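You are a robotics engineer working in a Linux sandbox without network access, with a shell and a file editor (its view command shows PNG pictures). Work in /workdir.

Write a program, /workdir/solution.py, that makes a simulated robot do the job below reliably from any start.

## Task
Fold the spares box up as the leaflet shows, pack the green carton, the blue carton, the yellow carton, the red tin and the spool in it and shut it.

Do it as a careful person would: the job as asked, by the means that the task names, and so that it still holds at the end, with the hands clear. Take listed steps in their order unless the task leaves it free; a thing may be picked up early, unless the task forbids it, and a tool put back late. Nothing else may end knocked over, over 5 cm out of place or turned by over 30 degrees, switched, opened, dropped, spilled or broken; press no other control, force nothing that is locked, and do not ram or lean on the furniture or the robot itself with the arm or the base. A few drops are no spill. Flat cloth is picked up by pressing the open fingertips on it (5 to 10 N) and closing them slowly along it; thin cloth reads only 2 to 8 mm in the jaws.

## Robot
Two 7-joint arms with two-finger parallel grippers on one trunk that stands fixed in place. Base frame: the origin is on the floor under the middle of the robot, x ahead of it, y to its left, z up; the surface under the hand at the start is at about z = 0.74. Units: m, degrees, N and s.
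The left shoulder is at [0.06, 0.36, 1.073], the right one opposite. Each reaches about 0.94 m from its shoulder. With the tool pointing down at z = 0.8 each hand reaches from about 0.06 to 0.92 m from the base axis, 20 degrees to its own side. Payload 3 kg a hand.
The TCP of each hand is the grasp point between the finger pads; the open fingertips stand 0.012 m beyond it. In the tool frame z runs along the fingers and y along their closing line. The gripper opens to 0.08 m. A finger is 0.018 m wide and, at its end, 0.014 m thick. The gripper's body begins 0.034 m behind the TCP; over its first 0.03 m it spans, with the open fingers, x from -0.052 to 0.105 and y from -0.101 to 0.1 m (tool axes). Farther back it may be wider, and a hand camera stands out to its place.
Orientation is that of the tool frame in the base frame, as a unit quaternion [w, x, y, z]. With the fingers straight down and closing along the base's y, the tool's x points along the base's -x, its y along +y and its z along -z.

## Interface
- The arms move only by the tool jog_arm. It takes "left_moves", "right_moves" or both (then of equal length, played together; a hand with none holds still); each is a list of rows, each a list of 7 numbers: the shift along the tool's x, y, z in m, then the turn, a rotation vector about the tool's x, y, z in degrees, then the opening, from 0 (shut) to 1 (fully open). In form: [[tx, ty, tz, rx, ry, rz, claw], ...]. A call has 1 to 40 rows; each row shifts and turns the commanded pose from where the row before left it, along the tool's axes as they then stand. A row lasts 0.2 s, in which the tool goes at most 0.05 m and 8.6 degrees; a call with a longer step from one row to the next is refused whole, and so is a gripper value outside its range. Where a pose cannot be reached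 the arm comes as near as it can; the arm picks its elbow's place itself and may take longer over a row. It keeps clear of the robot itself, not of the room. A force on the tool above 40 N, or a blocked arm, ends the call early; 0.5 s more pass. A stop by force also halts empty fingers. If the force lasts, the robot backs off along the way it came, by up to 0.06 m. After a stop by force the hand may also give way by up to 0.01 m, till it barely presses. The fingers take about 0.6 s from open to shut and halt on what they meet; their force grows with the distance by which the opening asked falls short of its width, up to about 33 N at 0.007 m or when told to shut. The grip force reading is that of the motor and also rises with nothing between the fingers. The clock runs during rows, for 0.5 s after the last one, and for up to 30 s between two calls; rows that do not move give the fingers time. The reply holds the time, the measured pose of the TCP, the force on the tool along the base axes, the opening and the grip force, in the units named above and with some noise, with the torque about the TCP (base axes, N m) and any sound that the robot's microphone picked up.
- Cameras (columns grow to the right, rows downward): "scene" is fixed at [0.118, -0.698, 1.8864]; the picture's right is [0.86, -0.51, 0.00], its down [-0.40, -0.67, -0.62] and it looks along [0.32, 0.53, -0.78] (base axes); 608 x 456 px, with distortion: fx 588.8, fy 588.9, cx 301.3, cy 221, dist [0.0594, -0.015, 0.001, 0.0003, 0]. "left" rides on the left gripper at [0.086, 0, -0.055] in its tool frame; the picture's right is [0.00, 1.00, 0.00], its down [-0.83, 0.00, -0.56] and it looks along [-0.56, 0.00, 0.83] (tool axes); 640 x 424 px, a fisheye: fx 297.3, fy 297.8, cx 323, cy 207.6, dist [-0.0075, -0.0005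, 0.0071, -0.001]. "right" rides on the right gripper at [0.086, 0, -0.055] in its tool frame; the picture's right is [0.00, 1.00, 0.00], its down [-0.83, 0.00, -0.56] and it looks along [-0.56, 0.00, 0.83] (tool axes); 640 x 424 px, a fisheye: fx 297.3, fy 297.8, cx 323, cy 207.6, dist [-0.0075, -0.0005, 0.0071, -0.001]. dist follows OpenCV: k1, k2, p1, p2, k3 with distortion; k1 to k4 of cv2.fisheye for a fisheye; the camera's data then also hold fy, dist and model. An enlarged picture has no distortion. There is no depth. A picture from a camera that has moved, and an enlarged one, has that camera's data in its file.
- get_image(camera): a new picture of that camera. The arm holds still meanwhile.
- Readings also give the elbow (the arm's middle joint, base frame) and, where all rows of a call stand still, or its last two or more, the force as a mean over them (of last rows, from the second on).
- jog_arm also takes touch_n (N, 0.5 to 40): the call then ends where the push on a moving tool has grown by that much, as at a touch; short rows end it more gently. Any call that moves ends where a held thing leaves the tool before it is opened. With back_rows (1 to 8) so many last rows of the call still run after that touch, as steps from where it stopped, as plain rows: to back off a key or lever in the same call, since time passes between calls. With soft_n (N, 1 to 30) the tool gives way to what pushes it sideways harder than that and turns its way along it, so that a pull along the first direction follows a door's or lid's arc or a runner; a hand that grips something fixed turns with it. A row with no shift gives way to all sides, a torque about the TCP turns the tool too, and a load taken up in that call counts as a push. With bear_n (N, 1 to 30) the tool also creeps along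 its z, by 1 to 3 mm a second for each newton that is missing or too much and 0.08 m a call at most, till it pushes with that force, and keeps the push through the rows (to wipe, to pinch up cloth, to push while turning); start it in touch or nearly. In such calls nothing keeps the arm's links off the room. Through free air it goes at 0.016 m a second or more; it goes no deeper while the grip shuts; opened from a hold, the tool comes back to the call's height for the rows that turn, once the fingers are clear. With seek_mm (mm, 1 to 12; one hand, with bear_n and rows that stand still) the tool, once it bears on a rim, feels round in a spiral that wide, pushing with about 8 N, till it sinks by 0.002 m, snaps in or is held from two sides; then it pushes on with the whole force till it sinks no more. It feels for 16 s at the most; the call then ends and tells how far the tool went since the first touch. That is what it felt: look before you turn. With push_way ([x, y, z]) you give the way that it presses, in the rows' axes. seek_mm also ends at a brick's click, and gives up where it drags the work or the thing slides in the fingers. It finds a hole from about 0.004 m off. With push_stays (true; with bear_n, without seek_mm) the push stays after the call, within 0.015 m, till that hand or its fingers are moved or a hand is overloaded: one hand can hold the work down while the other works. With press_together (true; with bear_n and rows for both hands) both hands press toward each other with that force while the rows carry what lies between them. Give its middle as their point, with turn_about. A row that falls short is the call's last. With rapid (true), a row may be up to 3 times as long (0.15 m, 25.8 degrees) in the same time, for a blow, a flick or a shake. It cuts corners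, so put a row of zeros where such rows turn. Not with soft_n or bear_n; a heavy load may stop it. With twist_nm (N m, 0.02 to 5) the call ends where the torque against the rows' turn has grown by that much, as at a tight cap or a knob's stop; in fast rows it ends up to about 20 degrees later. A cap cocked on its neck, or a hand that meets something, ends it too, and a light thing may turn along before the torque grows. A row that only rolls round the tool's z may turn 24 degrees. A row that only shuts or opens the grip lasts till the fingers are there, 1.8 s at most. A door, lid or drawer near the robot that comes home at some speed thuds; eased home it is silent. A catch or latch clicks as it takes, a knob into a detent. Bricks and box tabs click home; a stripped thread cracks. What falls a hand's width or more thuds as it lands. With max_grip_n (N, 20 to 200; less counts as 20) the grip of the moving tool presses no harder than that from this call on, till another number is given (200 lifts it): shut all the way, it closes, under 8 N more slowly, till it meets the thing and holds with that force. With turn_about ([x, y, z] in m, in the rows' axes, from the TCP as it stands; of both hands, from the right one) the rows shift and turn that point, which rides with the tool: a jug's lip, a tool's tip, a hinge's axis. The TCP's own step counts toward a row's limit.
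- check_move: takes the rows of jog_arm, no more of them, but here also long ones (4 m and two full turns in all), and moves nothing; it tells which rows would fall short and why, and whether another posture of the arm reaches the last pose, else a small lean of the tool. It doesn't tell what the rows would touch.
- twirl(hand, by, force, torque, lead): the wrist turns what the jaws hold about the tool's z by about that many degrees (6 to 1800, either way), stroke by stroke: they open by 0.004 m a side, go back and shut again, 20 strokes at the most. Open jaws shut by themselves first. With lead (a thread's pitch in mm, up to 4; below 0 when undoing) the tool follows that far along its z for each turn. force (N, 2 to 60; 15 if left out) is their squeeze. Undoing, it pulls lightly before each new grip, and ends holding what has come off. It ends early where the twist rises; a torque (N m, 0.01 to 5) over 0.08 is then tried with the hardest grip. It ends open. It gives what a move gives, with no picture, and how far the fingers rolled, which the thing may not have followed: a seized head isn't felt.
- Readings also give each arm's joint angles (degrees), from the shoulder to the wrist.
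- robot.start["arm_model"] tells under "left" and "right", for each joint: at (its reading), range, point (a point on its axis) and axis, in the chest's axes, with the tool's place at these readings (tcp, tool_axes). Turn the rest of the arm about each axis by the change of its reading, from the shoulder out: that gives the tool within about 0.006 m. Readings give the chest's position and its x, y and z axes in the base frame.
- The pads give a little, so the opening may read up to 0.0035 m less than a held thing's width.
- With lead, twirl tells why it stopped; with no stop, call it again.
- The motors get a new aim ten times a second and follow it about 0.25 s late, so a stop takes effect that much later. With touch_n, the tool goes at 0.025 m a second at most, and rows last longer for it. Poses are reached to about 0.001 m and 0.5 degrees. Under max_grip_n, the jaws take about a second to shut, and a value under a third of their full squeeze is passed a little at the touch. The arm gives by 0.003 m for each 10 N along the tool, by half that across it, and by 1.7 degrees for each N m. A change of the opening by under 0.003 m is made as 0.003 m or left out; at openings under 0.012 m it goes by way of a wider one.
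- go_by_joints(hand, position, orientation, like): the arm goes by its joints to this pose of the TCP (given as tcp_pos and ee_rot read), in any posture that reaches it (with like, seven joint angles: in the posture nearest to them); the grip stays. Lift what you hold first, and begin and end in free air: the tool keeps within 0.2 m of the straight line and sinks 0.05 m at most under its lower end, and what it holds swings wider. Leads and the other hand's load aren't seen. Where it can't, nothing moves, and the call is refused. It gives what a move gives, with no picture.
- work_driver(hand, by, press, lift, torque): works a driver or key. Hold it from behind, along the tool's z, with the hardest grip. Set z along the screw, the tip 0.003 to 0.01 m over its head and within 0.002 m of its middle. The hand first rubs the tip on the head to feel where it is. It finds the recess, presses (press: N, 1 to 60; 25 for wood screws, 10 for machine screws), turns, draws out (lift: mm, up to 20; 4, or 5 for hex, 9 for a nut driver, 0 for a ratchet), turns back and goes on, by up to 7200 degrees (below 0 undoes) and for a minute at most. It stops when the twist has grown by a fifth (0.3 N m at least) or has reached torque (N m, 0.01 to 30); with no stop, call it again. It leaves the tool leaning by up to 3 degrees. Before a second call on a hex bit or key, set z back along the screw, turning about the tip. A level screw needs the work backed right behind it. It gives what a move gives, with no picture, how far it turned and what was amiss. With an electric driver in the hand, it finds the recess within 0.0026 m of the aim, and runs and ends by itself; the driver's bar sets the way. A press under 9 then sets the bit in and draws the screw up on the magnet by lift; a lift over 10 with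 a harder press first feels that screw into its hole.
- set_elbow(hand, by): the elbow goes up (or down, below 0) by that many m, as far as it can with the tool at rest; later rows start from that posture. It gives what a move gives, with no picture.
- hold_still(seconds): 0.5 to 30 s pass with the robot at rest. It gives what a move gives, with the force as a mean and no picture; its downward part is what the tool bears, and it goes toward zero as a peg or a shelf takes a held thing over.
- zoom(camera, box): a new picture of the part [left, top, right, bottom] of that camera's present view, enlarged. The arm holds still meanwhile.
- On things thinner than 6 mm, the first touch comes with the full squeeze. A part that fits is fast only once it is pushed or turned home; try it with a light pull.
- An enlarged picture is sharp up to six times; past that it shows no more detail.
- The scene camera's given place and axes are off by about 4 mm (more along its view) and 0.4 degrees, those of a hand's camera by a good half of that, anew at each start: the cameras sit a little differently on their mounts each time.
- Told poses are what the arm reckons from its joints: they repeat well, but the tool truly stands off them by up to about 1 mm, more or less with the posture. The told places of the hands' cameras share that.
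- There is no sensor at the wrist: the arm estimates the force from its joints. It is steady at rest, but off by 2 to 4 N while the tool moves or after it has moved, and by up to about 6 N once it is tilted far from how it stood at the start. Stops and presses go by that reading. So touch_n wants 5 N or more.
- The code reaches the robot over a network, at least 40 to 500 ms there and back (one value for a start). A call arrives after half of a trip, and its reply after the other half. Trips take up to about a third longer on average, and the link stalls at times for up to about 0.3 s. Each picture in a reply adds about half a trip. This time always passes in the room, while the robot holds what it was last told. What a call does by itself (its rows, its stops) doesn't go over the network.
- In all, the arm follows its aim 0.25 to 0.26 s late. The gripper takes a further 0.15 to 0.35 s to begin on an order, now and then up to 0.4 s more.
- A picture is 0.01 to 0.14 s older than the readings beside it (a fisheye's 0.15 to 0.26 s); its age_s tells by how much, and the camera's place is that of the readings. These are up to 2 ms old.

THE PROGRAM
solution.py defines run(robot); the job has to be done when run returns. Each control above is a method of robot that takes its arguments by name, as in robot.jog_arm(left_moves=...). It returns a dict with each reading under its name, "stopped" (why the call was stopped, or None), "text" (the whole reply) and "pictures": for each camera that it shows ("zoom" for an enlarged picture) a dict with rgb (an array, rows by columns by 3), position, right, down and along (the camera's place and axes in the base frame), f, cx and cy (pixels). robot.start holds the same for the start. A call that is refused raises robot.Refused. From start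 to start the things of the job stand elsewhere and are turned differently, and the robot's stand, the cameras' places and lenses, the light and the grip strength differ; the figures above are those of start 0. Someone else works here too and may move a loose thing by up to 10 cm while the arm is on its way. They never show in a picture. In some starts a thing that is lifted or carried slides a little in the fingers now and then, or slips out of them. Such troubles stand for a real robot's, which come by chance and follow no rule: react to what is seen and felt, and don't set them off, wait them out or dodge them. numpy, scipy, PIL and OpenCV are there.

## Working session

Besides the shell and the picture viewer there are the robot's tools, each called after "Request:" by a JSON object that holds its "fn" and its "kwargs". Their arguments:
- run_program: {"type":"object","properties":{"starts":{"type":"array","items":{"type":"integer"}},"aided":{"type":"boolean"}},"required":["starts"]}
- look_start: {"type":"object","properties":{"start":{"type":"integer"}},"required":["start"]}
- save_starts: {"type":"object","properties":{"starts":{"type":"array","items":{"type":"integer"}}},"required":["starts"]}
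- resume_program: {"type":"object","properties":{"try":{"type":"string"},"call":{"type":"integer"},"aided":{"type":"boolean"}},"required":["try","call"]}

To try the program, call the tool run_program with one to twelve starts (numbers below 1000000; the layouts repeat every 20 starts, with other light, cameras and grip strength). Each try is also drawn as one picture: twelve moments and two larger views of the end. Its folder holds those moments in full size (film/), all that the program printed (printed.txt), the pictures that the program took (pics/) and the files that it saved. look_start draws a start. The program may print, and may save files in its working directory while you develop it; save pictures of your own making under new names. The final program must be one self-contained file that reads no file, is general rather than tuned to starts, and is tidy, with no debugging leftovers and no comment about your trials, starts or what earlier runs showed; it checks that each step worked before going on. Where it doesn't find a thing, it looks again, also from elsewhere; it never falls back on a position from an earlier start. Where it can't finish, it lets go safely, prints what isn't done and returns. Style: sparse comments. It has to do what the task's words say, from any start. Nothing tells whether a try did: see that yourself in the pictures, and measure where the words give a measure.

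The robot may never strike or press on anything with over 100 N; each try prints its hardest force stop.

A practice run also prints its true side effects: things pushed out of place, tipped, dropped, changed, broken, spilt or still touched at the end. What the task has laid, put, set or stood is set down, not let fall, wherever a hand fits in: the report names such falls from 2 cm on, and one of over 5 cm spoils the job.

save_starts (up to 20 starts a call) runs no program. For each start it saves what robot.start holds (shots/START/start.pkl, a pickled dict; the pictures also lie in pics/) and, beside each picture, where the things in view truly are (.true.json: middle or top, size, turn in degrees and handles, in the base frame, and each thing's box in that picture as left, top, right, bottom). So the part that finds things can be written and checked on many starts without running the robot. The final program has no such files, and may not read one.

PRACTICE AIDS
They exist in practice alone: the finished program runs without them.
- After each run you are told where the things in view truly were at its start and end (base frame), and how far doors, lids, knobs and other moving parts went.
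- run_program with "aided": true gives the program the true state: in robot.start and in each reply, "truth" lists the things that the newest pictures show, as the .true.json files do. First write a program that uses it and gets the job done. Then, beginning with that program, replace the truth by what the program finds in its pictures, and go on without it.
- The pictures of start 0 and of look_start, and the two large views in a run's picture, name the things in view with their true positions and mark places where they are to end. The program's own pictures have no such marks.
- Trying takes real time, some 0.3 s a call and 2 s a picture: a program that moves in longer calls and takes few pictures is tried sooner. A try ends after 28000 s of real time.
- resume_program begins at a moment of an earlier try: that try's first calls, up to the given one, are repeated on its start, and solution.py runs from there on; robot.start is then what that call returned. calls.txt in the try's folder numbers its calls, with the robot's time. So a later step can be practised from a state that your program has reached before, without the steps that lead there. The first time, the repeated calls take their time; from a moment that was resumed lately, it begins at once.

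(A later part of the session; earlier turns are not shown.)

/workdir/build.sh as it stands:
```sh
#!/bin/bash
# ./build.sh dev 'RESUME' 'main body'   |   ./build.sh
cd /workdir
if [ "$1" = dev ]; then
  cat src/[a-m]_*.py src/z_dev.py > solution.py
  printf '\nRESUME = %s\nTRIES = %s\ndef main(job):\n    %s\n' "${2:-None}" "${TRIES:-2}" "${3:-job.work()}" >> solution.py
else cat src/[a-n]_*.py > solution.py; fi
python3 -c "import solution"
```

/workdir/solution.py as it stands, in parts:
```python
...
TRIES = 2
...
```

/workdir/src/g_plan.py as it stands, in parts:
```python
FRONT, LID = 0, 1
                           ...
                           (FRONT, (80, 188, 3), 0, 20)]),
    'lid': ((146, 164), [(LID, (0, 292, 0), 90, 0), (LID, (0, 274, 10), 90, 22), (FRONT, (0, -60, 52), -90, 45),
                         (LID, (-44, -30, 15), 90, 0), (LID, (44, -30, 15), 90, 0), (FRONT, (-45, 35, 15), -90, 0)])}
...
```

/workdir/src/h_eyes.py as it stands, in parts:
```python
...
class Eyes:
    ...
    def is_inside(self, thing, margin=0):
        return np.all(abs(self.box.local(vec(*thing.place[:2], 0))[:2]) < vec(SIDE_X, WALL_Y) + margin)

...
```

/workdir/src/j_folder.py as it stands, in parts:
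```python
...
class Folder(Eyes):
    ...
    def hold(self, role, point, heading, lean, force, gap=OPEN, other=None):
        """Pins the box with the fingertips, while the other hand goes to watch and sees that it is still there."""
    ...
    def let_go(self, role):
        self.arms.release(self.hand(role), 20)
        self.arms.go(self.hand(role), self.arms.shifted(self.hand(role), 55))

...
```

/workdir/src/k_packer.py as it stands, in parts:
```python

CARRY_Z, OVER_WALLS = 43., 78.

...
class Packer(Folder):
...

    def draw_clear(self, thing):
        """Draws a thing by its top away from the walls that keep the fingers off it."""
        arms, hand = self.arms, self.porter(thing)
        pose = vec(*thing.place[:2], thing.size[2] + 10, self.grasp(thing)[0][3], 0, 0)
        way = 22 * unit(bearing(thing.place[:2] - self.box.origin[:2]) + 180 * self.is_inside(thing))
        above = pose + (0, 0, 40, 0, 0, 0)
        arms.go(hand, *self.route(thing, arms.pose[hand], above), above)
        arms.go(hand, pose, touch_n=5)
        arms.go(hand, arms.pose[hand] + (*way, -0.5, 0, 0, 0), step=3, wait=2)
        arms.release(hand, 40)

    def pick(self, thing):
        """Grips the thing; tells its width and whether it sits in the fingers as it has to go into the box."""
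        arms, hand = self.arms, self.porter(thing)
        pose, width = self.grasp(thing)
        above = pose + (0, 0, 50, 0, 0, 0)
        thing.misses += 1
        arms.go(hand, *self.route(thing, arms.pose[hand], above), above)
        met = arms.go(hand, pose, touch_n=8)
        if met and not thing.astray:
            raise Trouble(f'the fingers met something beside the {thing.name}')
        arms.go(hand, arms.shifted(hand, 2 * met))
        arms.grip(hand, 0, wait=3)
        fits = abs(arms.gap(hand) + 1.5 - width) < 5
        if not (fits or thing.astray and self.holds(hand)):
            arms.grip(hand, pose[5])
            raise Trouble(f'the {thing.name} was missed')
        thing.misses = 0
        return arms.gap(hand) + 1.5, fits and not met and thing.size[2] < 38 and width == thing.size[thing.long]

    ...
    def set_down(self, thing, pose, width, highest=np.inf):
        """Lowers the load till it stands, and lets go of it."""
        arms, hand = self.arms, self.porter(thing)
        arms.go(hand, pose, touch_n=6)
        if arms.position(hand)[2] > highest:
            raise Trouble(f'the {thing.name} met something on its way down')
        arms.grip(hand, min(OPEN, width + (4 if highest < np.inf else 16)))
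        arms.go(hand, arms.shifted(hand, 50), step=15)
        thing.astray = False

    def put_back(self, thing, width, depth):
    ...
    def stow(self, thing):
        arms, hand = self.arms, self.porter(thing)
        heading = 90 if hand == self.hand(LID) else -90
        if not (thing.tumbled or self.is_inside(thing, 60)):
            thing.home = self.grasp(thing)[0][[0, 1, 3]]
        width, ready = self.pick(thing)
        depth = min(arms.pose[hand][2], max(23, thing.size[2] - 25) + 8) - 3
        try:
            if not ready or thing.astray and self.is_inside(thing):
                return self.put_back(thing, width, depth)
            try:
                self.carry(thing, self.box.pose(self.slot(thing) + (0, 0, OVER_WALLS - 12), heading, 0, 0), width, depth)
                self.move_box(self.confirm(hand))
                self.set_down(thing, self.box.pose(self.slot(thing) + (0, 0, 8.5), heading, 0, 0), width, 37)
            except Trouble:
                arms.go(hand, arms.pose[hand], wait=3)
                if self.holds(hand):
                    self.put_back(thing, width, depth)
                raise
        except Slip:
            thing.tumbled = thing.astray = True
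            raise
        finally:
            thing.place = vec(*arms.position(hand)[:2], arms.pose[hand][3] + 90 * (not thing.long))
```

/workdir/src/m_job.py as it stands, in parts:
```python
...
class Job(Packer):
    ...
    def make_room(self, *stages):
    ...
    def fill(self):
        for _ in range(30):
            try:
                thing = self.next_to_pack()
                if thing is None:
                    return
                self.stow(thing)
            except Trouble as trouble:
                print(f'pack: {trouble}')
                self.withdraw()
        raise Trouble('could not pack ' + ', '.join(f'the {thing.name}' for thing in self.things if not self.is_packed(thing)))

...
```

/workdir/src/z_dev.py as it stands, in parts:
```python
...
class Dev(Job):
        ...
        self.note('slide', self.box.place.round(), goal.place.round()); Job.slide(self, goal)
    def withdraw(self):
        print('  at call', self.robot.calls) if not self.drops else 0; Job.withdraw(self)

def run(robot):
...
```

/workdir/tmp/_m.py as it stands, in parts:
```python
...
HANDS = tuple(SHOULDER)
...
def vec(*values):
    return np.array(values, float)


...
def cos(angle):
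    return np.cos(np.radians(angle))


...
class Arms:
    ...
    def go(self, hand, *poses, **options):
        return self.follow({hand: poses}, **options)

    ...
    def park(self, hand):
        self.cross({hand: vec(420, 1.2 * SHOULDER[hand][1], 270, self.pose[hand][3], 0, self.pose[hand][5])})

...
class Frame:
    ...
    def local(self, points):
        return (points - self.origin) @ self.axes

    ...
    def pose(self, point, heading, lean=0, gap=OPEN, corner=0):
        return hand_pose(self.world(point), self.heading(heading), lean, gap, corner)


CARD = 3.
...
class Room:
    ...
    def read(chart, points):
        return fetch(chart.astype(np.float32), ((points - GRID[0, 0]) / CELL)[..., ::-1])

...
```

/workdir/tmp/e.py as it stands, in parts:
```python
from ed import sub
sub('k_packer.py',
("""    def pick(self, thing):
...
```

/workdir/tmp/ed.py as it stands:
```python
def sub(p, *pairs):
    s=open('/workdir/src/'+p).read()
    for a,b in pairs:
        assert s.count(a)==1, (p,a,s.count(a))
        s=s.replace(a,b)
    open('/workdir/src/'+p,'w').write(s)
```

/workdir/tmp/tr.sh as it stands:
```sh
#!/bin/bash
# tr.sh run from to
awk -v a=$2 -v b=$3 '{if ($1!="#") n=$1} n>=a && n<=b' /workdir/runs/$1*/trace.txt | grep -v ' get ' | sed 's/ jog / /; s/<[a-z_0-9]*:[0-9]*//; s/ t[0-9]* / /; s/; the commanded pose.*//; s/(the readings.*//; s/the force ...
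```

```bash
cd /workdir && sed -n 1,115p src/j_folder.py
```

```text
class Finger:
    """A hand working at one panel, led by its fingertips' inner corner: (outward, height, lean)."""

    def __init__(self, arms, box, hand, heading, aside=0, gap=OPEN):
        self.arms, self.box, self.hand, self.heading, self.gap = arms, box, hand, heading, gap
        self.origin, self.out = vec(0, aside, 1), vec(*unit(heading), 0)

    def pose(self, x, z, lean=0):
        return self.box.pose(self.origin + x * self.out + (0, 0, z), self.heading, lean, self.gap, -9)

    def go(self, points, **options):
        return self.arms.go(self.hand, *(self.pose(*p) for p in points), **options)

    def push(self):
        return self.arms.force(self.hand) @ self.box.axes @ self.out

    def height(self):
        return self.arms.position(self.hand)[2] - 12 - self.table

    def feel_table(self, x):
        for _ in range(3):
            self.go([(x, 4.5)])
            if self.go([(x, -5)], step=0.8, touch_n=4):
                height = self.arms.position(self.hand)[2] - 12
                if abs(height - 1) < 2.5:
                    self.origin[2] = self.table = height
                    return self.arms.press(*self.arms.pressing)  # a hard touch takes the other hand's push off
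        raise Trouble('the table was not felt where it should be')

    def preload(self, edge, force):
        """Skims the table up to a flat panel's cut edge and presses on it; tells how far in the finger is aimed."""
        self.go([(edge + 4, 2.5)], step=3, wait=1)
        self.go([(edge + 2, SKIM + 0.5)], step=1, wait=2)
        idle, depth = self.push(), 4
        self.origin[2] -= np.clip(self.height() - SKIM - 0.5, -0.3, 1)
        self.go([(edge + 1.5, SKIM)], step=1)
        while True:
            self.go([(edge - depth, SKIM)], step=1, wait=2)
            missing = force - (self.push() - idle)
            if missing < 1.5 or depth > 10:
                return depth
            depth += min(3, missing / 1.6)

    def turn_up(self, hinge, length, start, end, leaning=((45, 110), (0, 20)), dwell=0):
        """Folds a panel from `start` to `end`; a flat one is first lifted by friction on its edge."""
        edge, depth = hinge + length, 4
        if start < 9:
            self.feel_table(edge + 9)
            depth = self.preload(edge, 14)
            self.go([(hinge - depth + length * (cos(a) - a / 400), SKIM + length * sin(a)) for a in (8, 16, 24, 32)])
            self.go([(edge + 7, 0.4 * length), (edge + 7, 4)])
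            depth = min(self.preload(edge, 7), 9)

        def arc(angle):
            lean = np.interp(angle, *leaning)
            if angle < 90 - lean:
                point = length * unit(angle) + 1.5 * unit(angle - 90) - np.interp(angle, (10, 80), (6, 9)) * unit(90 - lean)
            else:
                point = (length - np.interp(angle, (120, 170), (9, 6))) * unit(angle) + 1.5 * unit(angle - 90)
            return hinge + point[0] - np.interp(angle, (30, 80), (depth, 1)), max(1.5 + point[1], 2.2), lean

        first = max(18 if length < 60 else 9, start - 10)
        if start >= 9:
            self.go([(edge + 9, arc(first)[1])])
        self.go([arc(a) for a in (*np.arange(first, end, 9), end)], step=8 if length < 60 else 12, wait=5 * dwell)
        self.go([arc(a) for a in np.arange(end - 15, 0.45 * end - 15, -18)], step=15)
        self.go([(edge + 9, length + 30, 5)])

    def flatten(self, hinge, length, start, end):
        """Presses a raised panel over onto its neighbour, so that it will stay upright."""
        def arc(angle):
            x, z = (length - 7) * unit(angle) + 1.5 * unit(angle - 90)
            return hinge + x, 1.5 + z, np.interp(angle, (120, 165), (15, 0))

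        x, z, lean = arc(start - 10)
        self.go([(x + 12, length + 20, lean), (x + 12, z, lean)])
        self.go([arc(a) for a in (*np.arange(start - 10, end, 15), end)], step=8, wait=5)
        self.arms.settle(self.hand, 5)
        self.go([arc(a) for a in (160, 140, 120, 100, 80, 65)] + [(hinge + 20, length + 30, 15)], step=12)


SKIM = 1.1
WALLED = ('front', 'top', 'inner', 'near side', 'far side', 'near front ear', 'far front ear')
SLIP = (1.1, 1.1, 1.2)


class Folder(Eyes):
    """The hand work on the box."""

    def finger(self, role, *args):
        return Finger(self.arms, self.box, self.hand(role), *args)

    def hold(self, role, point, heading, lean, force, gap=OPEN, other=None):
        """Pins the box with the fingertips, while the other hand goes to watch and sees that it is still there."""
        arms, hand = self.arms, self.hand(role)

        def above(height):
            return self.box.pose(vec(*point) + (0, 0, height), heading, lean, gap, 9)

        arms.fly({hand: above(75), **({} if other is None else {self.hand(1 - role): other})})
        if arms.go(hand, above(4), touch_n=12):
            raise Trouble('the holding hand met something early')
        arms.go(hand, above(-1), step=0.8)
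        arms.press(hand, force)
        if arms.force(hand)[2] < force - 7:
            raise Trouble('the holding hand found no support')
        if other is not None:
            self.confirm(self.hand(1 - role))

    def let_go(self, role):
        self.arms.release(self.hand(role), 20)
        self.arms.go(self.hand(role), self.arms.shifted(self.hand(role), 55))
```

```bash
cd /workdir && sed -n 143,345p src/j_folder.py
```

```text
    def raise_side(self, name):
        role = FRONT if name == 'near side' else LID
        watch = self.finger(role, 180 * role).pose(125, 150)
        self.hold(1 - role, (-50 * cos(180 * role), 0, CARD), 180 - 180 * role, 20, 26, other=watch)
        finger = self.finger(role, 180 * role)
        finger.go([(142, 50)])
        finger.turn_up(SIDE_X, 41.8, self.folds[name], 157, dwell=4)
        self.let_go(1 - role)

    def turn_ear(self, name):
        """Swings an ear in with one finger and pinches it back against its side."""
        sx, sy = (1 if 'near' in name else -1), (1 if 'back' in name else -1)
        role, arms, gap = (LID if sy > 0 else FRONT), self.arms, 44
        hand = self.hand(role)
        self.hold(1 - role, (0, -sy * 145, CARD), -sy * 90, 10, 22, other=self.box.pose((sx * 30, sy * 110, 170), sy * 90, 0, gap))

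        def at(x, y, angle, lean, z=8, gap=gap):
            return self.box.pose((sx * x, sy * y, z), bearing(unit(angle) * (sx, sy)), lean, gap, -9)

        def swing(angle, off=0, z=8):
            radius, ahead = (33.25 - gap / 2, 1.5 + off) if angle <= 90 else (33.25, 1.5)
            x, y = (SIDE_X, EAR_Y) + radius * unit(angle + 90) + ahead * unit(angle)
            return at(x + gap / 2 * (angle > 90), y, min(angle, 90), 14 - max(angle - 90, 0) / 8, z)

        arms.fly({hand: swing(0, 30, 75)})
        arms.go(hand, swing(0, 30), swing(0, 12))
        arms.go(hand, *map(swing, (*range(0, 91, 10), 100, 115, 130)), at(SIDE_X, 30, 90, 8), step=10)
        arms.go(hand, at(87, 30, 90, 8, gap=21), wait=2)
        arms.go(hand, at(SIDE_X, 30, 90, 8), wait=2)
        arms.go(hand, *map(swing, (130, 110, 90)), swing(90, 12), swing(90, 12, 75), step=15)
        arms.go(hand, at(98, 0, 90, 0, 75), at(98, 0, 90, 0, 30))
        arms.go(hand, at(70, 0, 90, 0, 30), step=6, wait=5)
        arms.go(hand, at(90, 0, 90, 0, 30), at(90, 0, 90, 0, 75), step=10)
        self.let_go(1 - role)

    def raise_front(self):
        self.hold(LID, (0, 15, CARD), 90, 8, 26, other=self.finger(FRONT, -90).pose(165, 150))
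        finger = self.finger(FRONT, -90)
        finger.go([(171, 100)])
        finger.turn_up(WALL_Y, 93.2, self.folds['front'], 90, ((20, 70), (0, 25)))
        self.let_go(LID)

    def roll_front(self):
        """Rolls the wall top and the inner wall over the ears, and draws the tabs to their slots."""
        arms, hand, gap = self.arms, self.hand(FRONT), 44
        self.hold(LID, (0, 180, CARD), 90, 15, 22, other=self.box.pose((0, -150, 170), -90, 0, gap))

        def at(y, z):
            return self.box.pose((0, y - gap / 2, z), 0, 0, gap)

        def roll(front, inner, radius=36):
            def out(angle):
                return unit(180 - angle)
            top = min(max(inner - front - 12, 0.7 * (inner - front)), 90)
            point = (-WALL_Y, 1.5) + 43 * out(front) + 7 * out(front + top) + 1.5 * out(inner - 90)
            if inner < 109:
                return at(*point + 40 * out(inner) - (40.5 - radius) * out(109) - (13.5, 0))
            if inner <= 180:
                return at(*point + radius * out(inner) - (13.5, 0))
            return at(*point + np.interp(inner, (180, 230), (radius - 13.5, 28)) * out(inner))

        front, curl = self.folds['front'], self.folds['top'] + self.folds['inner']
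        if curl < 28:  # a first, steep stroke breaks the creases
            over = [at(-80, 80), at(-68, 76), at(-59, 68), at(-55, 59), at(-54, 48), at(-54, 44)]
            first = max(front - 8, 14)
            arms.fly({hand: at(-172, 130)})
            arms.go(hand, at(-172, 93 * sin(first) + 2))
            arms.go(hand, *(roll(a, a + 14, 33) for a in np.linspace(first, 77, 6)), *over[:3], step=12)
            arms.go(hand, *over[3:], step=6)
            arms.go(hand, *over[-2::-1], at(-135, 76), step=12)
        path = [(47, 86), (55, 100), (62, 114), (69, 128), (76, 141), (80, 160), (82, 180), (83, 195), (84, 210), (85, 225)]
        if curl > 70:  # a roll that has sprung open is drawn back over the ears
            path = [(front, front + curl - 15), (60, 60 + curl), (80, 75 + curl), (100, 83 + curl), (100, 208), (90, 225)]
        arms.fly({hand: roll(*path[0])})
        arms.go(hand, *(roll(*angles) for angles in path), step=6)
        self.let_go(LID)
        self.pinch_front((35, 22, 0), (22, 22, 0), (32, 14, -10), (30, 9.5, -21))
        self.folds.update(dict.fromkeys(WALLED, 89))

    def pinch_front(self, *way_in):
        """Squeezes the inner wall upright, then guides it lightly while the hand's heel drives the tabs into their slots."""
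        arms, hand = self.arms, self.hand(FRONT)

        def move(gap, z, lean=-21, step=5):
            with suppress(Slip):
                arms.go(hand, self.box.pose((-9, -65.5, z), 0, lean, gap, -9), step=step, wait=4)

        for pose in way_in:
            move(*pose)
        arms.clicks = 0
        for _ in range(3):
            for gap in (16, 0, 7.5):
                move(gap, 9.5)
            move(7.5, -2, step=0.8)
            if arms.clicks:
                break
        move(20, 8)
        move(OPEN, 10)
        move(OPEN, 80, 0, 30)

    def seat_front(self):
        """Presses the wall top level; tabs that have not clicked home yet are led to their slots first."""
        arms, hand = self.arms, self.hand(FRONT)
        arms.fly({hand: self.box.pose((0, -65.5, 80), 0, 0, 40), self.hand(LID): self.box.pose((0, 170, 200), 90)})
        self.confirm(self.hand(LID), 4)
        if not arms.clicks:
            self.pinch_front((40, 9.5))
        arms.go(hand, self.box.pose((0, -65, 80), -90))
        if arms.go(hand, self.box.pose((0, -65, 53), -90), touch_n=12):
            raise Trouble('the front wall stands too high')
        arms.go(hand, self.box.pose((0, -65, 36), -90), step=0.8, wait=2)
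        self.seated = arms.clicks > 0 and arms.force(hand)[2] > 12
        self.let_go(FRONT)

    def wing_finger(self, name, hold_x):
        role = FRONT if name == 'near wing' else LID
        watch = self.finger(role, 180 * role, 188, 28).pose(125, 150)
        self.hold(1 - role, (-hold_x * cos(180 * role), 188, CARD), 180 - 180 * role, 20, 26, 28, watch)
        return role, self.finger(role, 180 * role, 188, 28)

    def raise_wing(self, name):
        role, finger = self.wing_finger(name, 50)
        finger.go([(130, 45)])
        finger.turn_up(WING_X, 34.3, self.folds[name], 126)
        self.let_go(1 - role)

    def crease_wing(self, name):
        other = 'near wing' if name == 'far wing' else 'far wing'
        role, finger = self.wing_finger(name, 82 if self.folds[other] < 10 else 66)
        finger.flatten(WING_X, 34.3, self.folds[name], 170)
        self.let_go(1 - role)

    def raise_flap(self):
        """Folds the flap only part way: sprung against the front wall it keeps the lid shut."""
        self.hold(FRONT, (0, 150, CARD), -90, 25, 26, other=self.finger(LID, 90).pose(280, 140, 12))
        finger = self.finger(LID, 90)
        finger.go([(283, 45)])
        finger.turn_up(FLAP_Y, 34, self.folds['flap'], 117, ((45, 110), (0, 25)))
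        self.let_go(FRONT)

    def raise_lid(self):
        self.hold(FRONT, (0, -35, CARD), -90, 18, 24, other=self.finger(LID, 90).pose(280, 190))
        finger, flap = self.finger(LID, 90), self.folds['flap']
        if self.folds['back'] + self.folds['lid'] < 11:  # lifted by its flap, the lid stays high enough to get under
            lift = [(*(WALL_Y, 1.5) + 43 * unit(a) + 128 * unit(a + b) + 10 * unit(a + b + flap + c) + 1.5 * unit(a + b + flap + c - 90), 15)
                    for a, b, c in ((0, 0, -10), (0, 0, 10), (4, 3, 17), (10, 6, 20), (17, 11, 23), (24, 15, 23), (31, 21, 23))]
            finger.go([(285, 45, 15), (285, 10, 15)])
            finger.go(lift + lift[-2:2:-1], step=15)
        finger.go([(280, 50, 22), (275, 10, 22)], wait=2)
        arc = [(*(WALL_Y, 1.5) + (171 - np.interp(a, (10, 40, 90), (3, 9, 16))) * unit(a)
                + np.interp(a, (6, 20, 68), (8, 12, 2)) * unit(a - 90), 22)
               for a in (6, 10, 14, 18, 22, 26, 32, 38, 44, 50, 58, 66, 74, 82, 90, 96, 102)]
        finger.go(arc[:-3], step=20)
        with suppress(Trouble):  # the other arm may be in the way of the last stretch
            finger.go(arc[-3:], step=20, wait=5)
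        finger.go([(100, 160, 22), (160, 135, 22), (220, 105, 22), (265, 105, 22), (265, 190, 10)], step=25)
        self.let_go(FRONT)

    def lid_point(self, back, lid):
        """Where a finger pushes the lid from behind."""
        radius = np.interp(back + lid, (50, 94, 108, 150), (122, 112, 104, 62))
        clear = 1.5 + np.interp(back + lid, (20, 68), (12, 0))
        return (*(WALL_Y, 0.5) + 43 * unit(back) + radius * unit(back + lid) + clear * unit(back + lid - 90), 22)

    def shut_lid(self):
        """Swings the lid over and tucks it in; the pushing finger leaves the way it came, in case the lid follows."""
        arms, pusher = self.arms, self.finger(LID, 90)
        self.hold(FRONT, (0, -66, 46), -90, 45, 24, other=pusher.pose(250, 200))
        back, lid = self.folds['back'], self.folds['lid']
        totals = np.linspace(back + lid - 6, 135, 9)
        backs = np.minimum(back + 0.85 * (totals - back - lid), 89)
        arc = list(map(self.lid_point, backs, totals - backs))
        x, z, lean = arc[0]
        pusher.go([(x + 45, 190, lean), (x + 45, z, lean)])
        try:
            pusher.go(arc, step=15)
            self.tuck_flap()
        finally:
            _, y, z = self.box.local(arms.position(pusher.hand))
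            pusher.go([point for point in arc[::-1] if point[0] > y or point[1] > z] + [(x + 45, 170, lean)], step=12)

    def tuck_flap(self):
        """Leads the flap behind the front wall and presses the lid home."""
        arms, pusher, guide = self.arms, self.finger(LID, 90), self.finger(FRONT, -90)
        arms.release(guide.hand, 20)
        guide.go([(100, 65, 45), (120, 110, 20)])
        if pusher.go([self.lid_point(89, 56), self.lid_point(89, 66)], touch_n=22):
            raise Trouble('a wing caught on a side')
        self.folds.update(back=89, lid=65)
        self.move_box(self.confirm(guide.hand, 14, ('front', 'top')))
        guide = self.finger(FRONT, -90)
        guide.go([(105, 68, 8), (92, 68, 8)])
        guide.go([(70, 57, 8), (57.5, 49, 8)], step=4, wait=1)
        arms.go(pusher.hand, arms.shifted(pusher.hand, -22), step=3, wait=1)
        guide.go([(63, 49, 8)], step=0.7)
        guide.go([(90, 54, 8), (170, 120, 8)])
        arms.go(pusher.hand, arms.shifted(pusher.hand, -3), step=3, wait=1)
        arms.go(pusher.hand, arms.shifted(pusher.hand, 20), step=3)
        self.folds.update(back=88, lid=93, flap=87)
```

```bash
cd /workdir && python3 - <<'EOF'
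import sys; sys.path.insert(0,'tmp')
from ed import sub
s=open('src/k_packer.py').read()
a=s.index('    def draw_clear'); b=s.index('    def pick(')
s=s[:a]+'''    def draw_clear(self, thing):
        """Draws a thing by its top out of a corner where no finger fits beside it, while the box is held down."""
        arms, place = self.arms, self.box.local(vec(*thing.place[:2], 0)) + (0, 0, thing.size[2] + CARD)
        role = FRONT if place[0] > 0 else LID
        hand, way = self.hand(role), -20 * np.sign(place) * (1, 1, 0)

        def at(height):
            return self.box.pose(place + (0, 0, height), 180 * role, 20, 0, 9)

        for each in HANDS:
            arms.park(each)
        self.hold(1 - role, (-70 * cos(180 * role), -65.5, 46), 180 - 180 * role, 20, 20, 0, at(130))
        arms.go(hand, at(25))
        arms.go(hand, at(-6), touch_n=5)
        arms.go(hand, arms.pose[hand] + (*(self.box.axes @ way)[:2], -0.5, 0, 0, 0), step=3, wait=2)
        self.let_go(role)
        self.let_go(1 - role)

'''+s[b:]
s=s.replace("CARRY_Z, OVER_WALLS = 43., 78.","OVER_WALLS = 78.")
open('src/k_packer.py','w').write(s)
sub('k_packer.py',("""        thing.misses = 0
""",""),("""        thing.astray = False
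""","""        thing.astray, thing.misses = False, 0
"""),("""        heading = 90 if hand == self.hand(LID) else -90
""","""        heading = 90 if hand == self.hand(LID) else -90
        if self.is_inside(thing) and thing.misses % 3 == 2:
            thing.misses += 1
            return self.draw_clear(thing)
"""))
EOF
./build.sh dev '("086_start49",462)' 'job.things[0].misses=2; job.drop_test(4)'
```

```text
(no output)
```

Request:
{"fn": "resume_program", "kwargs": {"try": "086_start49", "call": 462, "aided": true}}

```text
start 49: the program ran to its end; ended at 1926 s after 443 calls; force stops 0; side effects: sp sleeves was dropped, not set down; blue carton was let fall 6 cm into its place; picture: runs/088_start49/film.png
truly, at the start (base frame, m): spares box middle [0.661, 0.051, 0.741], turned 179.0 degrees; green carton middle [0.774, 0.349, 0.757], turned -175.0 degrees; spares box inside top [0.661, 0.049, 0.743], turned 179.0 degrees; blue carton middle [0.767, 0.429, 0.757], turned -175.0 degrees; yellow carton middle [0.761, 0.504, 0.756], turned -175.0 degrees; red tin middle [0.688, -0.319, 0.755], turned -89.0 degrees; spool middle [0.588, -0.321, 0.756], turned -89.0 degrees; spares box right lid wing middle [0.555, -0.127, 0.741], turned to 0.0 degrees (shut 90.0, open 0.0); spares box lid flap middle [0.657, -0.207, 0.741], turned to 0.0 degrees (shut 90.0, open 0.0); spares box lid middle [0.658, -0.126, 0.741], turned to -0.0 degrees (shut 90.0, open 0.0); black spares tray middle [0.638, -0.32, 0.747], turned -89.0 degrees; spares box right back ear middle [0.547, -0.038, 0.741], turned to 0.0 degrees (shut 90.0, open 0.0); spares box back wall middle [0.66, -0.04, 0.741], turned to -0.0 degrees (shut 90.0, open 0.0); spares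 box right front ear middle [0.55, 0.145, 0.741], turned to -0.0 degrees (shut 90.0, open 0.0); spares box left lid wing middle [0.761, -0.13, 0.741], turned to 0.0 degrees (shut 90.0, open 0.0); spares box inner wall middle [0.663, 0.191, 0.741], turned to -0.0 degrees (shut 90.0, open 0.0)
truly, at the end (base frame, m): spares box middle [0.66, 0.062, 0.741], turned 152.0 degrees; green carton middle [0.774, 0.349, 0.757], turned -175.0 degrees; spares box inside top [0.66, 0.061, 0.743], turned 152.0 degrees; blue carton middle [0.627, 0.108, 0.756], turned 154.0 degrees; yellow carton middle [0.761, 0.504, 0.756], turned -175.0 degrees; red tin middle [0.688, -0.319, 0.755], turned -89.0 degrees; spool middle [0.588, -0.321, 0.756], turned -89.0 degrees; spares box wall top middle [0.691, 0.121, 0.785], turned to 89.0 degrees (shut 90.0, open 0.0); spares box right side middle [0.58, 0.104, 0.763], turned to 91.8 degrees (shut 90.0, open 0.0); spares box inner wall middle [0.689, 0.117, 0.764], turned to 90.1 degrees (shut 90.0, open 0.0); spares box front wall middle [0.693, 0.123, 0.763], turned to 89.3 degrees (shut 90.0, open 0.0); spares box right back ear middle [0.57, 0.034, 0.762], turned to 87.5 degrees (shut 90.0, open 0.0); spares box back wall middle [0.62, -0.015, 0.754], turned to 33.8 degrees (shut 90.0, open 0.0); spares box right lid wing middle [0.517, -0.02, 0.825], turned to 85.9 degrees (shut 90.0, open 0.0); spares box left side middle [0.742, 0.019, 0.763], turned to 89.0 degrees (shut 90.0, open 0.0); spares box left back ear middle [0.688, -0.03, 0.763], turned to 83.4 degrees (shut 90.0, open 0.0)
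truly, parts that move: spares box right lid wing turns from 90 (shut) to 0 (open) degrees: 0 at the start, 0 to 85.9 on the way, 85.9 at the end; spares box lid flap turns from 90 (shut) to 0 (open) degrees: 0 at the start, 0 to 52.1 on the way, 52 at the end; spares box lid turns from 90 (shut) to 0 (open) degrees: -0 at the start, -0 to 12.1 on the way, 12 at the end; spares box right back ear turns from 90 (shut) to 0 (open) degrees: 0 at the start, 0 to 87.5 on the way, 87.5 at the end; spares box back wall turns from 90 (shut) to 0 (open) degrees: -0 at the start, -0 to 33.9 on the way, 33.8 at the end; spares box right front ear turns from 90 (shut) to 0 (open) degrees: -0 at the start, -0 to -0 on the way, -0 at the end; spares box left lid wing turns from 90 (shut) to 0 (open) degrees: 0 at the start, 0 to 86.8 on the way, 86.8 at the end; spares box inner wall turns from 90 (shut) to 0 (open) degrees: -0 at the start, -0 to 90.1 on the way, 90.1 at the end
.1] -1 z16 tilt0
pack: the blue carton was missed
646 find blue carton 1 score 0.79 (48, 36, 26) local [ 50. -27.   0.] err [0.6 1.3] -1 z16 tilt0
pack: a pose was out of reach
660 find blue carton 1 score 0.85 (48, 36, 26) local [ 51. -25.   0.] err [-1.6 -0. ] 0 z16 tilt0
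pack: the blue carton was missed
675 find blue carton 1 score 0.84 (48, 36, 26) local [ 50. -27.   0.] err [0.5 1.4] -1 z16 tilt0
pack: the blue carton was missed
690 find blue carton 1 score 0.88 (48, 36, 26) local [ 51. -25.   0.] err [-1.6  0.1] -1 z16 tilt0
pack: a pose was out of reach
704 find blue carton 1 score 0.83 (48, 36, 26) local [ 50. -25.   0.] err [-1.6 -0.5] -1 z16 tilt0
pack: the blue carton was missed
719 find blue carton 1 score 0.86 (48, 36, 26) local [ 50. -25.   0.] err [-1.6 -0.4] -1 z16 tilt0
pack: the blue carton was missed
734 find blue carton 1 score 0.84 (48, 36, 26) local [ 50. -25.   0.] err [-1.  -0.4] -1 z16 tilt0
pack: a pose was out of reach
747 find blue carton 1 score 0.87 (48, 36, 26) local [ 51. -25.   0.] err [-0.8 -0. ] -1 z16 tilt0
pack: the blue carton was missed
762 find blue carton 1 score 0.82 (48, 36, 26) local [ 50. -27.   0.] err [1.3 1.5] -1 z16 tilt0
pack: the blue carton was missed
777 find blue carton 1 score 0.88 (48, 36, 26) local [ 50. -25.   0.] err [-0.8 -0.3] 0 z16 tilt0
pack: a pose was out of reach
792 find blue carton 1 score 0.85 (48, 36, 26) local [ 51. -25.   0.] err [-0.6  0.1] -1 z16 tilt0
pack: the blue carton was missed
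807 find blue carton 1 score 0.83 (48, 36, 26) local [ 51. -25.   0.] err [-0.7  0.1] -1 z16 tilt0
pack: the blue carton was missed
822 find blue carton 1 score 0.82 (48, 36, 26) local [ 50. -25.   0.] err [-0.9 -0.4] -1 z16 tilt0
pack: a pose was out of reach
837 find blue carton 1 score 0.79 (48, 36, 26) local [ 51. -25.   0.] err [-0.6  0.1] -1 z16 tilt0
pack: the blue carton was missed
852 find blue carton 1 score 0.84 (48, 36, 26) local [ 50. -25.   0.] err [-0.5 -0.4] -1 z16 tilt0
pack: the blue carton was missed
867 find blue carton 1 score 0.86 (48, 36, 26) local [ 51. -25.   0.] err [-0.8 -0. ] -1 z16 tilt0
pack: a pose was out of reach
881 find blue carton 1 score 0.81 (48, 36, 26) local [ 51. -25.   0.] err [-0.8 -0.2] -1 z16 tilt0
pack: the blue carton was missed
896 find blue carton 1 score 0.86 (48, 36, 26) local [ 51. -25.   0.] err [-0.8  0.1] -1 z16 tilt0
pack: the blue carton was missed
GAVE UP could not pack the blue carton, the yellow carton, the red tin, the spool, the green carton
```

```bash
cd /workdir && tmp/tr.sh 088_start49 462 474 420; grep -m2 -A3 "out of reach" runs/088_start49/texts.txt | cut -c1-500
```

```text
463 watch:886 l[-0.6,-55.0,252.1] e[-0.6,-0.0,0.1] F[-1,-1,-1] g80 r[0.1,194.3,252.3] e[0.1,-0.7,0.3] F[0,0,0] g80 | fro=89 top=89 inn=90 bac=29 lid=12 fla=52 ns=89 nfe=90 nbe=86 nw=86 fs=89 ffe=90 fbe=82 fw=87 box[-1,-1,0]
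   # look 2 fit 0.49  err [-1.  -0.3 -0.2] []
466 park:190 r[-22.1,547.2,269.8] e[0.3,-0.8,-0.2] F[2,0,-2] g80 | fbe=83 box[-1,-1,0]
467 find:1396 l[48.5,50.1,109.9] e[0.0,-0.4,-0.1] F[-1,0,-1] g80 | bac=34 box[-1,-1,0]
   # find blue carton 1 score 0.81 (48, 36, 26) local [ 51. -25.   0.] err [-1.7 -0.1] -1 z16 tilt0
469 park:190 l[384.9,-214.5,271.1] e[-0.6,-0.9,1.1] F[-1,0,2] g80 | box[-1,-1,0]
470 park:190 r[-22.1,547.2,269.9] e[0.3,-0.8,-0.1] F[1,0,-1] g80 | box[-1,-1,0]
471 hold:1054 l[46.4,-26.0,221.4] e[0.1,-0.7,48.0] F[0,0,1] g0 r[-35.7,-13.2,227.1] e[30.0,52.3,91.7] F[4,-1,-1] g0 | box[-1,-1,0] // right hand out of reach,approached as far as the arm can: row 17 (row 17: the arm is stretched; short by 0.031 m and 0.0 degrees) Q[[0,15,24,125,-10,22,2],[18,69,38,30,-17,96,-116]]
472 release:232 l[46.8,-25.6,246.9] e[0.4,0.3,0.5] F[1,0,0] g0 | box[-1,-1,0]
473 withdraw:1527 l[61.0,-52.4,307.3] e[0.1,-0.3,0.4] F[1,0,-2] g0 | box[-1,-1,0]
474 release:232 r[-35.4,-11.3,248.6] e[0.3,1.8,-3.5] F[2,1,-2] g0 | box[-1,-1,0] // right hand out of reach,approached as far as the arm can: row 7 (row 7: the arm is stretched; short by 0.005 m and 0.0 degrees) Q[[-5,5,26,124,1,32,-8],[21,69,32,23,-12,100,-117]]
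right hand out of reach, approached as far as the arm can: row 17 (row 17: the arm is stretched; short by 0.031 m and 0.0 degrees)
left joints allow a turn about the tool's z of: [240.0, -130.0]
right joints allow a turn about the tool's z of: [240.0, -90.0]
chest position: [0.0, 0.0001, 1.073]
--
right hand out of reach, approached as far as the arm can: row 7 (row 7: the arm is stretched; short by 0.005 m and 0.0 degrees)
right joints allow a turn about the tool's z of: [240.0, -90.0]
chest position: [0.0, 0.0001, 1.073]
chest axes: [[1.0, 0.0, 0.0], [0.0, 1.0, 0.0], [0.0, 0.0, 1.0]]
```

```bash
cd /workdir && sed -n 30,80p src/g_plan.py && python3 - <<'EOF'
import sys; sys.path.insert(0,'tmp')
from ed import sub
sub('k_packer.py',("""        if self.is_inside(thing) and thing.misses % 3 == 2:
            thing.misses += 1
            return self.draw_clear(thing)
""",""),
("180 * role, 20, 0, 9)","180 * role, 12, 0, 9)"),
("self.hold(1 - role, (-70 * cos(180 * role), -65.5, 46), 180 - 180 * role, 20, 20, 0, at(130))",
 "self.hold(1 - role, (-99 * cos(180 * role), -10, 44), 180 - 180 * role, 3, 16, 0, at(130))"),
("""        for each in HANDS:
""","""        thing.misses += 1
        for each in HANDS:
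"""))
sub('m_job.py',("""                self.stow(thing)
""","""                if self.is_inside(thing) and thing.misses % 3 == 2:
                    self.make_room('corners')
                    self.draw_clear(thing)
                else:
                    self.stow(thing)
"""))
sub('g_plan.py',("""    'lid': (""","""    'corners': ((146, 164), [(LID, (-90, -10, 44), 180, 3), (LID, (-65, -40, 30), 180, 12), (FRONT, (90, -10, 44), 0, 3)]),
    'lid': ("""))
EOF
./build.sh dev '("086_start49",462)' 'job.things[0].misses=2; job.drop_test(4)'; sed -i 's/for _ in range(30):/for _ in range(18):/' solution.py
```

```text
    return dot(R, flat[:, None]) + t


def box_rim(folds):
    return box_edges(folds)[MARKS[1] == NOTHING][::2]


def strain(room, stage, places, mirror, folds, spare=0):
    """How badly each place suits a stage; 0 where everything has room, support and reach."""
    def short(margin):
        return np.maximum(spare - margin, 0) ** 2

    (low, high), poses = STAGES[stage]
    yaw = (places[:, 2] if mirror > 0 else 180 - places[:, 2]) % 360
    total = short(3 * np.minimum(yaw - low, high - yaw))
    total += short(room.clearance(placed(box_rim(folds), places, mirror)).min(1) - 4)
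    for role, point, heading, lean in poses:
        tcp, R = hand_pose(vec(*point), heading, lean)[:3], attitude(heading, lean)
        points = placed(np.vstack([tcp, tcp + R[:, 2], tcp + HAND_HULL @ R.T]), places, mirror)
        total += short(room.clearance(points[:, 2:]).min(1) - 4)
        total += short(slack(HANDS[::mirror][role], points[:, 0], points[:, 1] - points[:, 0]))
        if point[2] <= CARD:
            total += short(room.support(points[:, 0]) - (25 if point[2] else 0))
    return total


def better_place(room, stages, box, folds):
    """A place for the first of the stages, mindful of the others, that the box can slide to in a line."""
    here = box.place[None]
    now = strain(room, stages[0], here, box.mirror, folds)[0]
    if now < 10:
        return None
    x, y, yaw = np.mgrid[80:300:7., -150:151:7., 143:190:3.].reshape(3, -1)
    places = np.stack([room.edge[0] + x, here[0, 1] + y, yaw if box.mirror > 0 else 180 - yaw], 1)
    steps = places - here
    steps[:, 2] = wrap(steps[:, 2])
    need = strain(room, stages[0], places, box.mirror, folds)
    keep = np.argsort(need)[:4000]
    places, steps, need = places[keep], steps[keep], need[keep]
    cost = need + 0.03 * np.linalg.norm(steps * (1, 1, 3), axis=1) + 0.03 * strain(room, stages[0], places, box.mirror, folds, 20)
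    for stage in stages[1:]:
        cost += np.minimum(0.2 * strain(room, stage, places, box.mirror, folds, 6), 20)
    rim = box_rim(folds)
    least = min(room.clearance(placed(rim, here, box.mirror)).min(), 4) - 1
    for share in np.linspace(0.1, 0.9, 9):
        cost += 20 * np.maximum(least - room.clearance(placed(rim, here + share * steps, box.mirror)).min(1), 0) ** 2
    best = np.argmin(cost)
    return Frame(here[0] + steps[best], box.mirror) if need[best] < 0.6 * now else None
```

Request:
{"fn": "resume_program", "kwargs": {"try": "086_start49", "call": 462, "aided": true}}

```text
start 49: the program ran to its end; ended at 1602 s after 280 calls; force stops 0; side effects: sp sleeves was dropped, not set down; blue carton was let fall 6 cm into its place; picture: runs/089_start49/film.png
truly, at the start (base frame, m): spares box middle [0.661, 0.051, 0.741], turned 179.0 degrees; green carton middle [0.774, 0.349, 0.757], turned -175.0 degrees; spares box inside top [0.661, 0.049, 0.743], turned 179.0 degrees; blue carton middle [0.767, 0.429, 0.757], turned -175.0 degrees; yellow carton middle [0.761, 0.504, 0.756], turned -175.0 degrees; red tin middle [0.688, -0.319, 0.755], turned -89.0 degrees; spool middle [0.588, -0.321, 0.756], turned -89.0 degrees; spares box right lid wing middle [0.555, -0.127, 0.741], turned to 0.0 degrees (shut 90.0, open 0.0); spares box lid flap middle [0.657, -0.207, 0.741], turned to 0.0 degrees (shut 90.0, open 0.0); spares box lid middle [0.658, -0.126, 0.741], turned to -0.0 degrees (shut 90.0, open 0.0); black spares tray middle [0.638, -0.32, 0.747], turned -89.0 degrees; spares box right back ear middle [0.547, -0.038, 0.741], turned to 0.0 degrees (shut 90.0, open 0.0); spares box back wall middle [0.66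, -0.04, 0.741], turned to -0.0 degrees (shut 90.0, open 0.0); spares box right front ear middle [0.55, 0.145, 0.741], turned to -0.0 degrees (shut 90.0, open 0.0); spares box left lid wing middle [0.761, -0.13, 0.741], turned to 0.0 degrees (shut 90.0, open 0.0); spares box inner wall middle [0.663, 0.191, 0.741], turned to -0.0 degrees (shut 90.0, open 0.0)
truly, at the end (base frame, m): spares box middle [0.609, 0.037, 0.741], turned 155.0 degrees; green carton middle [0.774, 0.349, 0.757], turned -175.0 degrees; spares box inside top [0.609, 0.035, 0.743], turned 155.0 degrees; blue carton middle [0.574, 0.081, 0.756], turned 157.0 degrees; yellow carton middle [0.761, 0.504, 0.756], turned -175.0 degrees; red tin middle [0.688, -0.319, 0.755], turned -89.0 degrees; spool middle [0.588, -0.321, 0.756], turned -89.0 degrees; spares box wall top middle [0.637, 0.097, 0.785], turned to 87.7 degrees (shut 90.0, open 0.0); spares box right side middle [0.526, 0.075, 0.763], turned to 89.3 degrees (shut 90.0, open 0.0); spares box inner wall middle [0.636, 0.093, 0.764], turned to 91.3 degrees (shut 90.0, open 0.0); spares box front wall middle [0.639, 0.1, 0.763], turned to 89.3 degrees (shut 90.0, open 0.0); spares box right back ear middle [0.52, 0.004, 0.763], turned to 86.2 degrees (shut 90.0, open 0.0); spares box back wall middle [0.573, -0.042, 0.753], turned to 33.1 degrees (shut 90.0, open 0.0); spares box right lid wing middle [0.47, -0.054, 0.824], turned to 85.9 degrees (shut 90.0, open 0.0); spares box left side middle [0.693, -0.002, 0.763], turned to 88.9 degrees (shut 90.0, open 0.0); spares box left back ear middle [0.642, -0.054, 0.763], turned to 83.2 degrees (shut 90.0, open 0.0)
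truly, parts that move: spares box right lid wing turns from 90 (shut) to 0 (open) degrees: 0 at the start, 0 to 85.9 on the way, 85.9 at the end; spares box lid flap turns from 90 (shut) to 0 (open) degrees: 0 at the start, 0 to 52.1 on the way, 52 at the end; spares box lid turns from 90 (shut) to 0 (open) degrees: -0 at the start, -0 to 12.1 on the way, 11.8 at the end; spares box right back ear turns from 90 (shut) to 0 (open) degrees: 0 at the start, 0 to 86.3 on the way, 86.2 at the end; spares box back wall turns from 90 (shut) to 0 (open) degrees: -0 at the start, -0 to 33.9 on the way, 33.1 at the end; spares box right front ear turns from 90 (shut) to 0 (open) degrees: -0 at the start, -0 to -0 on the way, -0 at the end; spares box left lid wing turns from 90 (shut) to 0 (open) degrees: 0 at the start, 0 to 86.8 on the way, 86.8 at the end; spares box inner wall turns from 90 (shut) to 0 (open) degrees: -0 at the start, -0 to 91.8 on the way, 91.3 at the end
468 find blue carton 1 score 0.81 (48, 36, 26) local [ 50. -25.   0.] err [-1.6 -0.6] -1 z16 tilt0
pack: a pose was out of reach
499 find blue carton 1 score 0.83 (48, 36, 26) local [ 49. -28.   0.] err [0.9 1.7] 0 z16 tilt0
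pack: the blue carton was missed
516 find blue carton 1 score 0.89 (48, 36, 26) local [ 50. -26.   0.] err [-1.1  0.3] 0 z16 tilt0
pack: the blue carton was missed
531 find blue carton 1 score 0.87 (48, 36, 26) local [ 49. -28.   0.] err [1.  1.9] 0 z16 tilt0
pack: a pose was out of reach
544 find blue carton 1 score 0.85 (48, 36, 26) local [ 50. -26.   0.] err [-1.   0.1] 0 z16 tilt0
pack: the blue carton was missed
559 find blue carton 1 score 0.85 (48, 36, 26) local [ 50. -26.   0.] err [-1.1 -0.2] 0 z16 tilt0
pack: the blue carton was missed
574 find blue carton 1 score 0.85 (48, 36, 26) local [ 50. -26.   0.] err [-1.2  0.1] 0 z16 tilt0
pack: a pose was out of reach
589 find blue carton 1 score 0.81 (48, 36, 26) local [ 49. -28.   0.] err [1.1 1.6] 0 z16 tilt0
pack: the blue carton was missed
604 find blue carton 1 score 0.80 (48, 36, 26) local [ 49. -28.   0.] err [1.  1.9] 0 z16 tilt0
pack: the blue carton was missed
619 find blue carton 1 score 0.84 (48, 36, 26) local [ 50. -26.   0.] err [-1.1  0.3] 0 z16 tilt0
pack: a pose was out of reach
632 find blue carton 1 score 0.83 (48, 36, 26) local [ 50. -26.   0.] err [-1.3  0.2] 0 z16 tilt0
pack: the blue carton was missed
647 find blue carton 1 score 0.85 (48, 36, 26) local [ 50. -26.   0.] err [-1.2  0.1] 0 z16 tilt0
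pack: the blue carton was missed
662 find blue carton 1 score 0.73 (48, 36, 26) local [ 49. -28.   0.] err [0.8 1.5] 0 z16 tilt0
pack: a pose was out of reach
675 find blue carton 1 score 0.88 (48, 36, 26) local [ 50. -26.   0.] err [-1.5 -0.1] 0 z16 tilt0
pack: the blue carton was missed
690 find blue carton 1 score 0.75 (48, 36, 26) local [ 49. -29.   0.] err [0.8 2. ] 0 z16 tilt0
pack: the blue carton was missed
705 find blue carton 1 score 0.88 (48, 36, 26) local [ 50. -26.   0.] err [-1.3 -0.5] 0 z16 tilt0
pack: a pose was out of reach
718 find blue carton 1 score 0.88 (48, 36, 26) local [ 50. -26.   0.] err [-1.3 -0.5] 0 z16 tilt0
pack: the blue carton was missed
733 find blue carton 1 score 0.87 (48, 36, 26) local [ 50. -26.   0.] err [-1.3 -0.6] 0 z16 tilt0
pack: the blue carton was missed
GAVE UP could not pack the blue carton, the yellow carton, the red tin, the spool, the green carton
```

```bash
cd /workdir && tmp/tr.sh 089_start49 480 494 420
```

```text
480 park:190 r[-29.2,504.4,270.0] e[0.5,-0.8,0.0] F[3,0,-3] g80 | box[-2,-0,0]
481 hold:1055 l[43.7,-26.0,172.7] e[-0.3,-1.3,0.1] F[0,1,1] g0 r[-89.4,-11.5,131.4] e[1.3,-1.5,-0.1] F[2,-1,0] g0 | box[-2,-0,0]
482 hold:1056 r[-89.1,-11.3,61.1] e[1.5,-1.3,0.6] F[2,-1,-2] g0 | box[-2,-0,0] q3[40,68]
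483 hold:1058 r[-89.2,-10.9,55.9] e[1.4,-0.9,0.4] F[3,0,-1] g0 | box[-2,-0,0] q3[40,73]
484 press:224 r[-89.5,-11.7,55.4] e[1.2,-1.7,-0.1] F[3,4,11] g0 | box[-1,-1,0] // right hand out of reach,approached as far as the arm can: row 2 (row 2: the arm would meet the robot's body; short by 0.0 m and 0.0 degrees) Q[[-12,21,40,126,-29,29,23],[-13,94,85,70,-89,84,-97]]
485 release:232 l[43.5,-25.0,175.8] e[-0.5,0.6,-22.0] F[0,0,0] g0 | box[-1,-1,0] // left hand out of reach,approached as far as the arm can: row 2 (row 2: the arm would meet the other arm; short by 0.004 m and 0.0 degrees) Q[[-12,21,40,126,-28,29,23],[-13,94,85,70,-89,84,-97]]
486 release:232 l[44.0,-25.1,177.2] e[0.5,-0.1,-10.6] F[0,1,0] g0 | box[-2,-1,0] // left hand out of reach,approached as far as the arm can: row 2 (row 2: the arm would meet the other arm; short by 0.004 m and 0.0 degrees) Q[[-13,20,40,126,-28,29,23],[-13,94,85,70,-89,84,-97]]
487 release:232 l[43.9,-25.1,177.1] e[-0.0,0.1,-12.1] F[1,1,0] g0 | box[-2,-1,0] // left hand out of reach,approached as far as the arm can: row 1 (row 1: the arm would meet the other arm; short by 0.004 m and 0.0 degrees) Q[[-13,20,40,126,-28,29,23],[-13,94,85,70,-89,84,-97]]
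488 release:232 r[-89.5,-10.9,72.9] e[-0.0,1.0,-7.5] F[2,0,-3] g0 | box[-2,-0,0] q3[40,76]
489 withdraw:1526 r[-101.8,16.4,132.4] e[0.5,0.1,-0.5] F[3,0,-2] g0 | box[-2,-0,0] q3[40,79]
490 park:190 r[-31.1,505.1,269.0] e[-1.4,-0.0,-1.0] F[2,1,-1] g0 | box[-2,-0,0] q3[40,114]
491 go_ untwist:199 Q[[-13,21,40,126,-28,29,23],[24,-33,-36,155,-23,54,-148]]
492 watch:887 l[-0.6,-55.6,251.2] e[-0.6,-0.6,-0.8] F[0,-1,0] g80 r[1.0,195.9,252.0] e[1.0,0.9,0.0] F[3,0,-3] g80 | box[-2,-0,0]
   # look 2 fit 0.49  err [-1.7  0.3 -0.2] []
```

```bash
cd /workdir && python3 - <<'EOF'
import sys; sys.path.insert(0,'tmp')
from ed import sub
sub('k_packer.py',
("180 * role, 12, 0, 9)","180 * role, 20, 0, 9)"),
("(-99 * cos(180 * role), -10, 44), 180 - 180 * role, 3, 16, 0, at(130))","(-96 * cos(180 * role), -10, 42), 180 - 180 * role, 20, 16, 0, at(110))"))
sub('g_plan.py',("[(LID, (-90, -10, 44), 180, 3), (LID, (-65, -40, 30), 180, 12), (FRONT, (90, -10, 44), 0, 3)]","[(LID, (-88, -10, 44), 180, 20), (LID, (-55, -35, 30), 180, 20), (FRONT, (88, -10, 44), 0, 20)]"))
sub('z_dev.py',("""    def withdraw(self):
""","""    def withdraw(self):
        if max(t.misses for t in self.things) > TRIES + 2: raise KeyError('too many misses')
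"""))
EOF
./build.sh dev '("086_start49",462)' 'job.things[0].misses=2; job.drop_test(4)'
```

```text
(no output)
```

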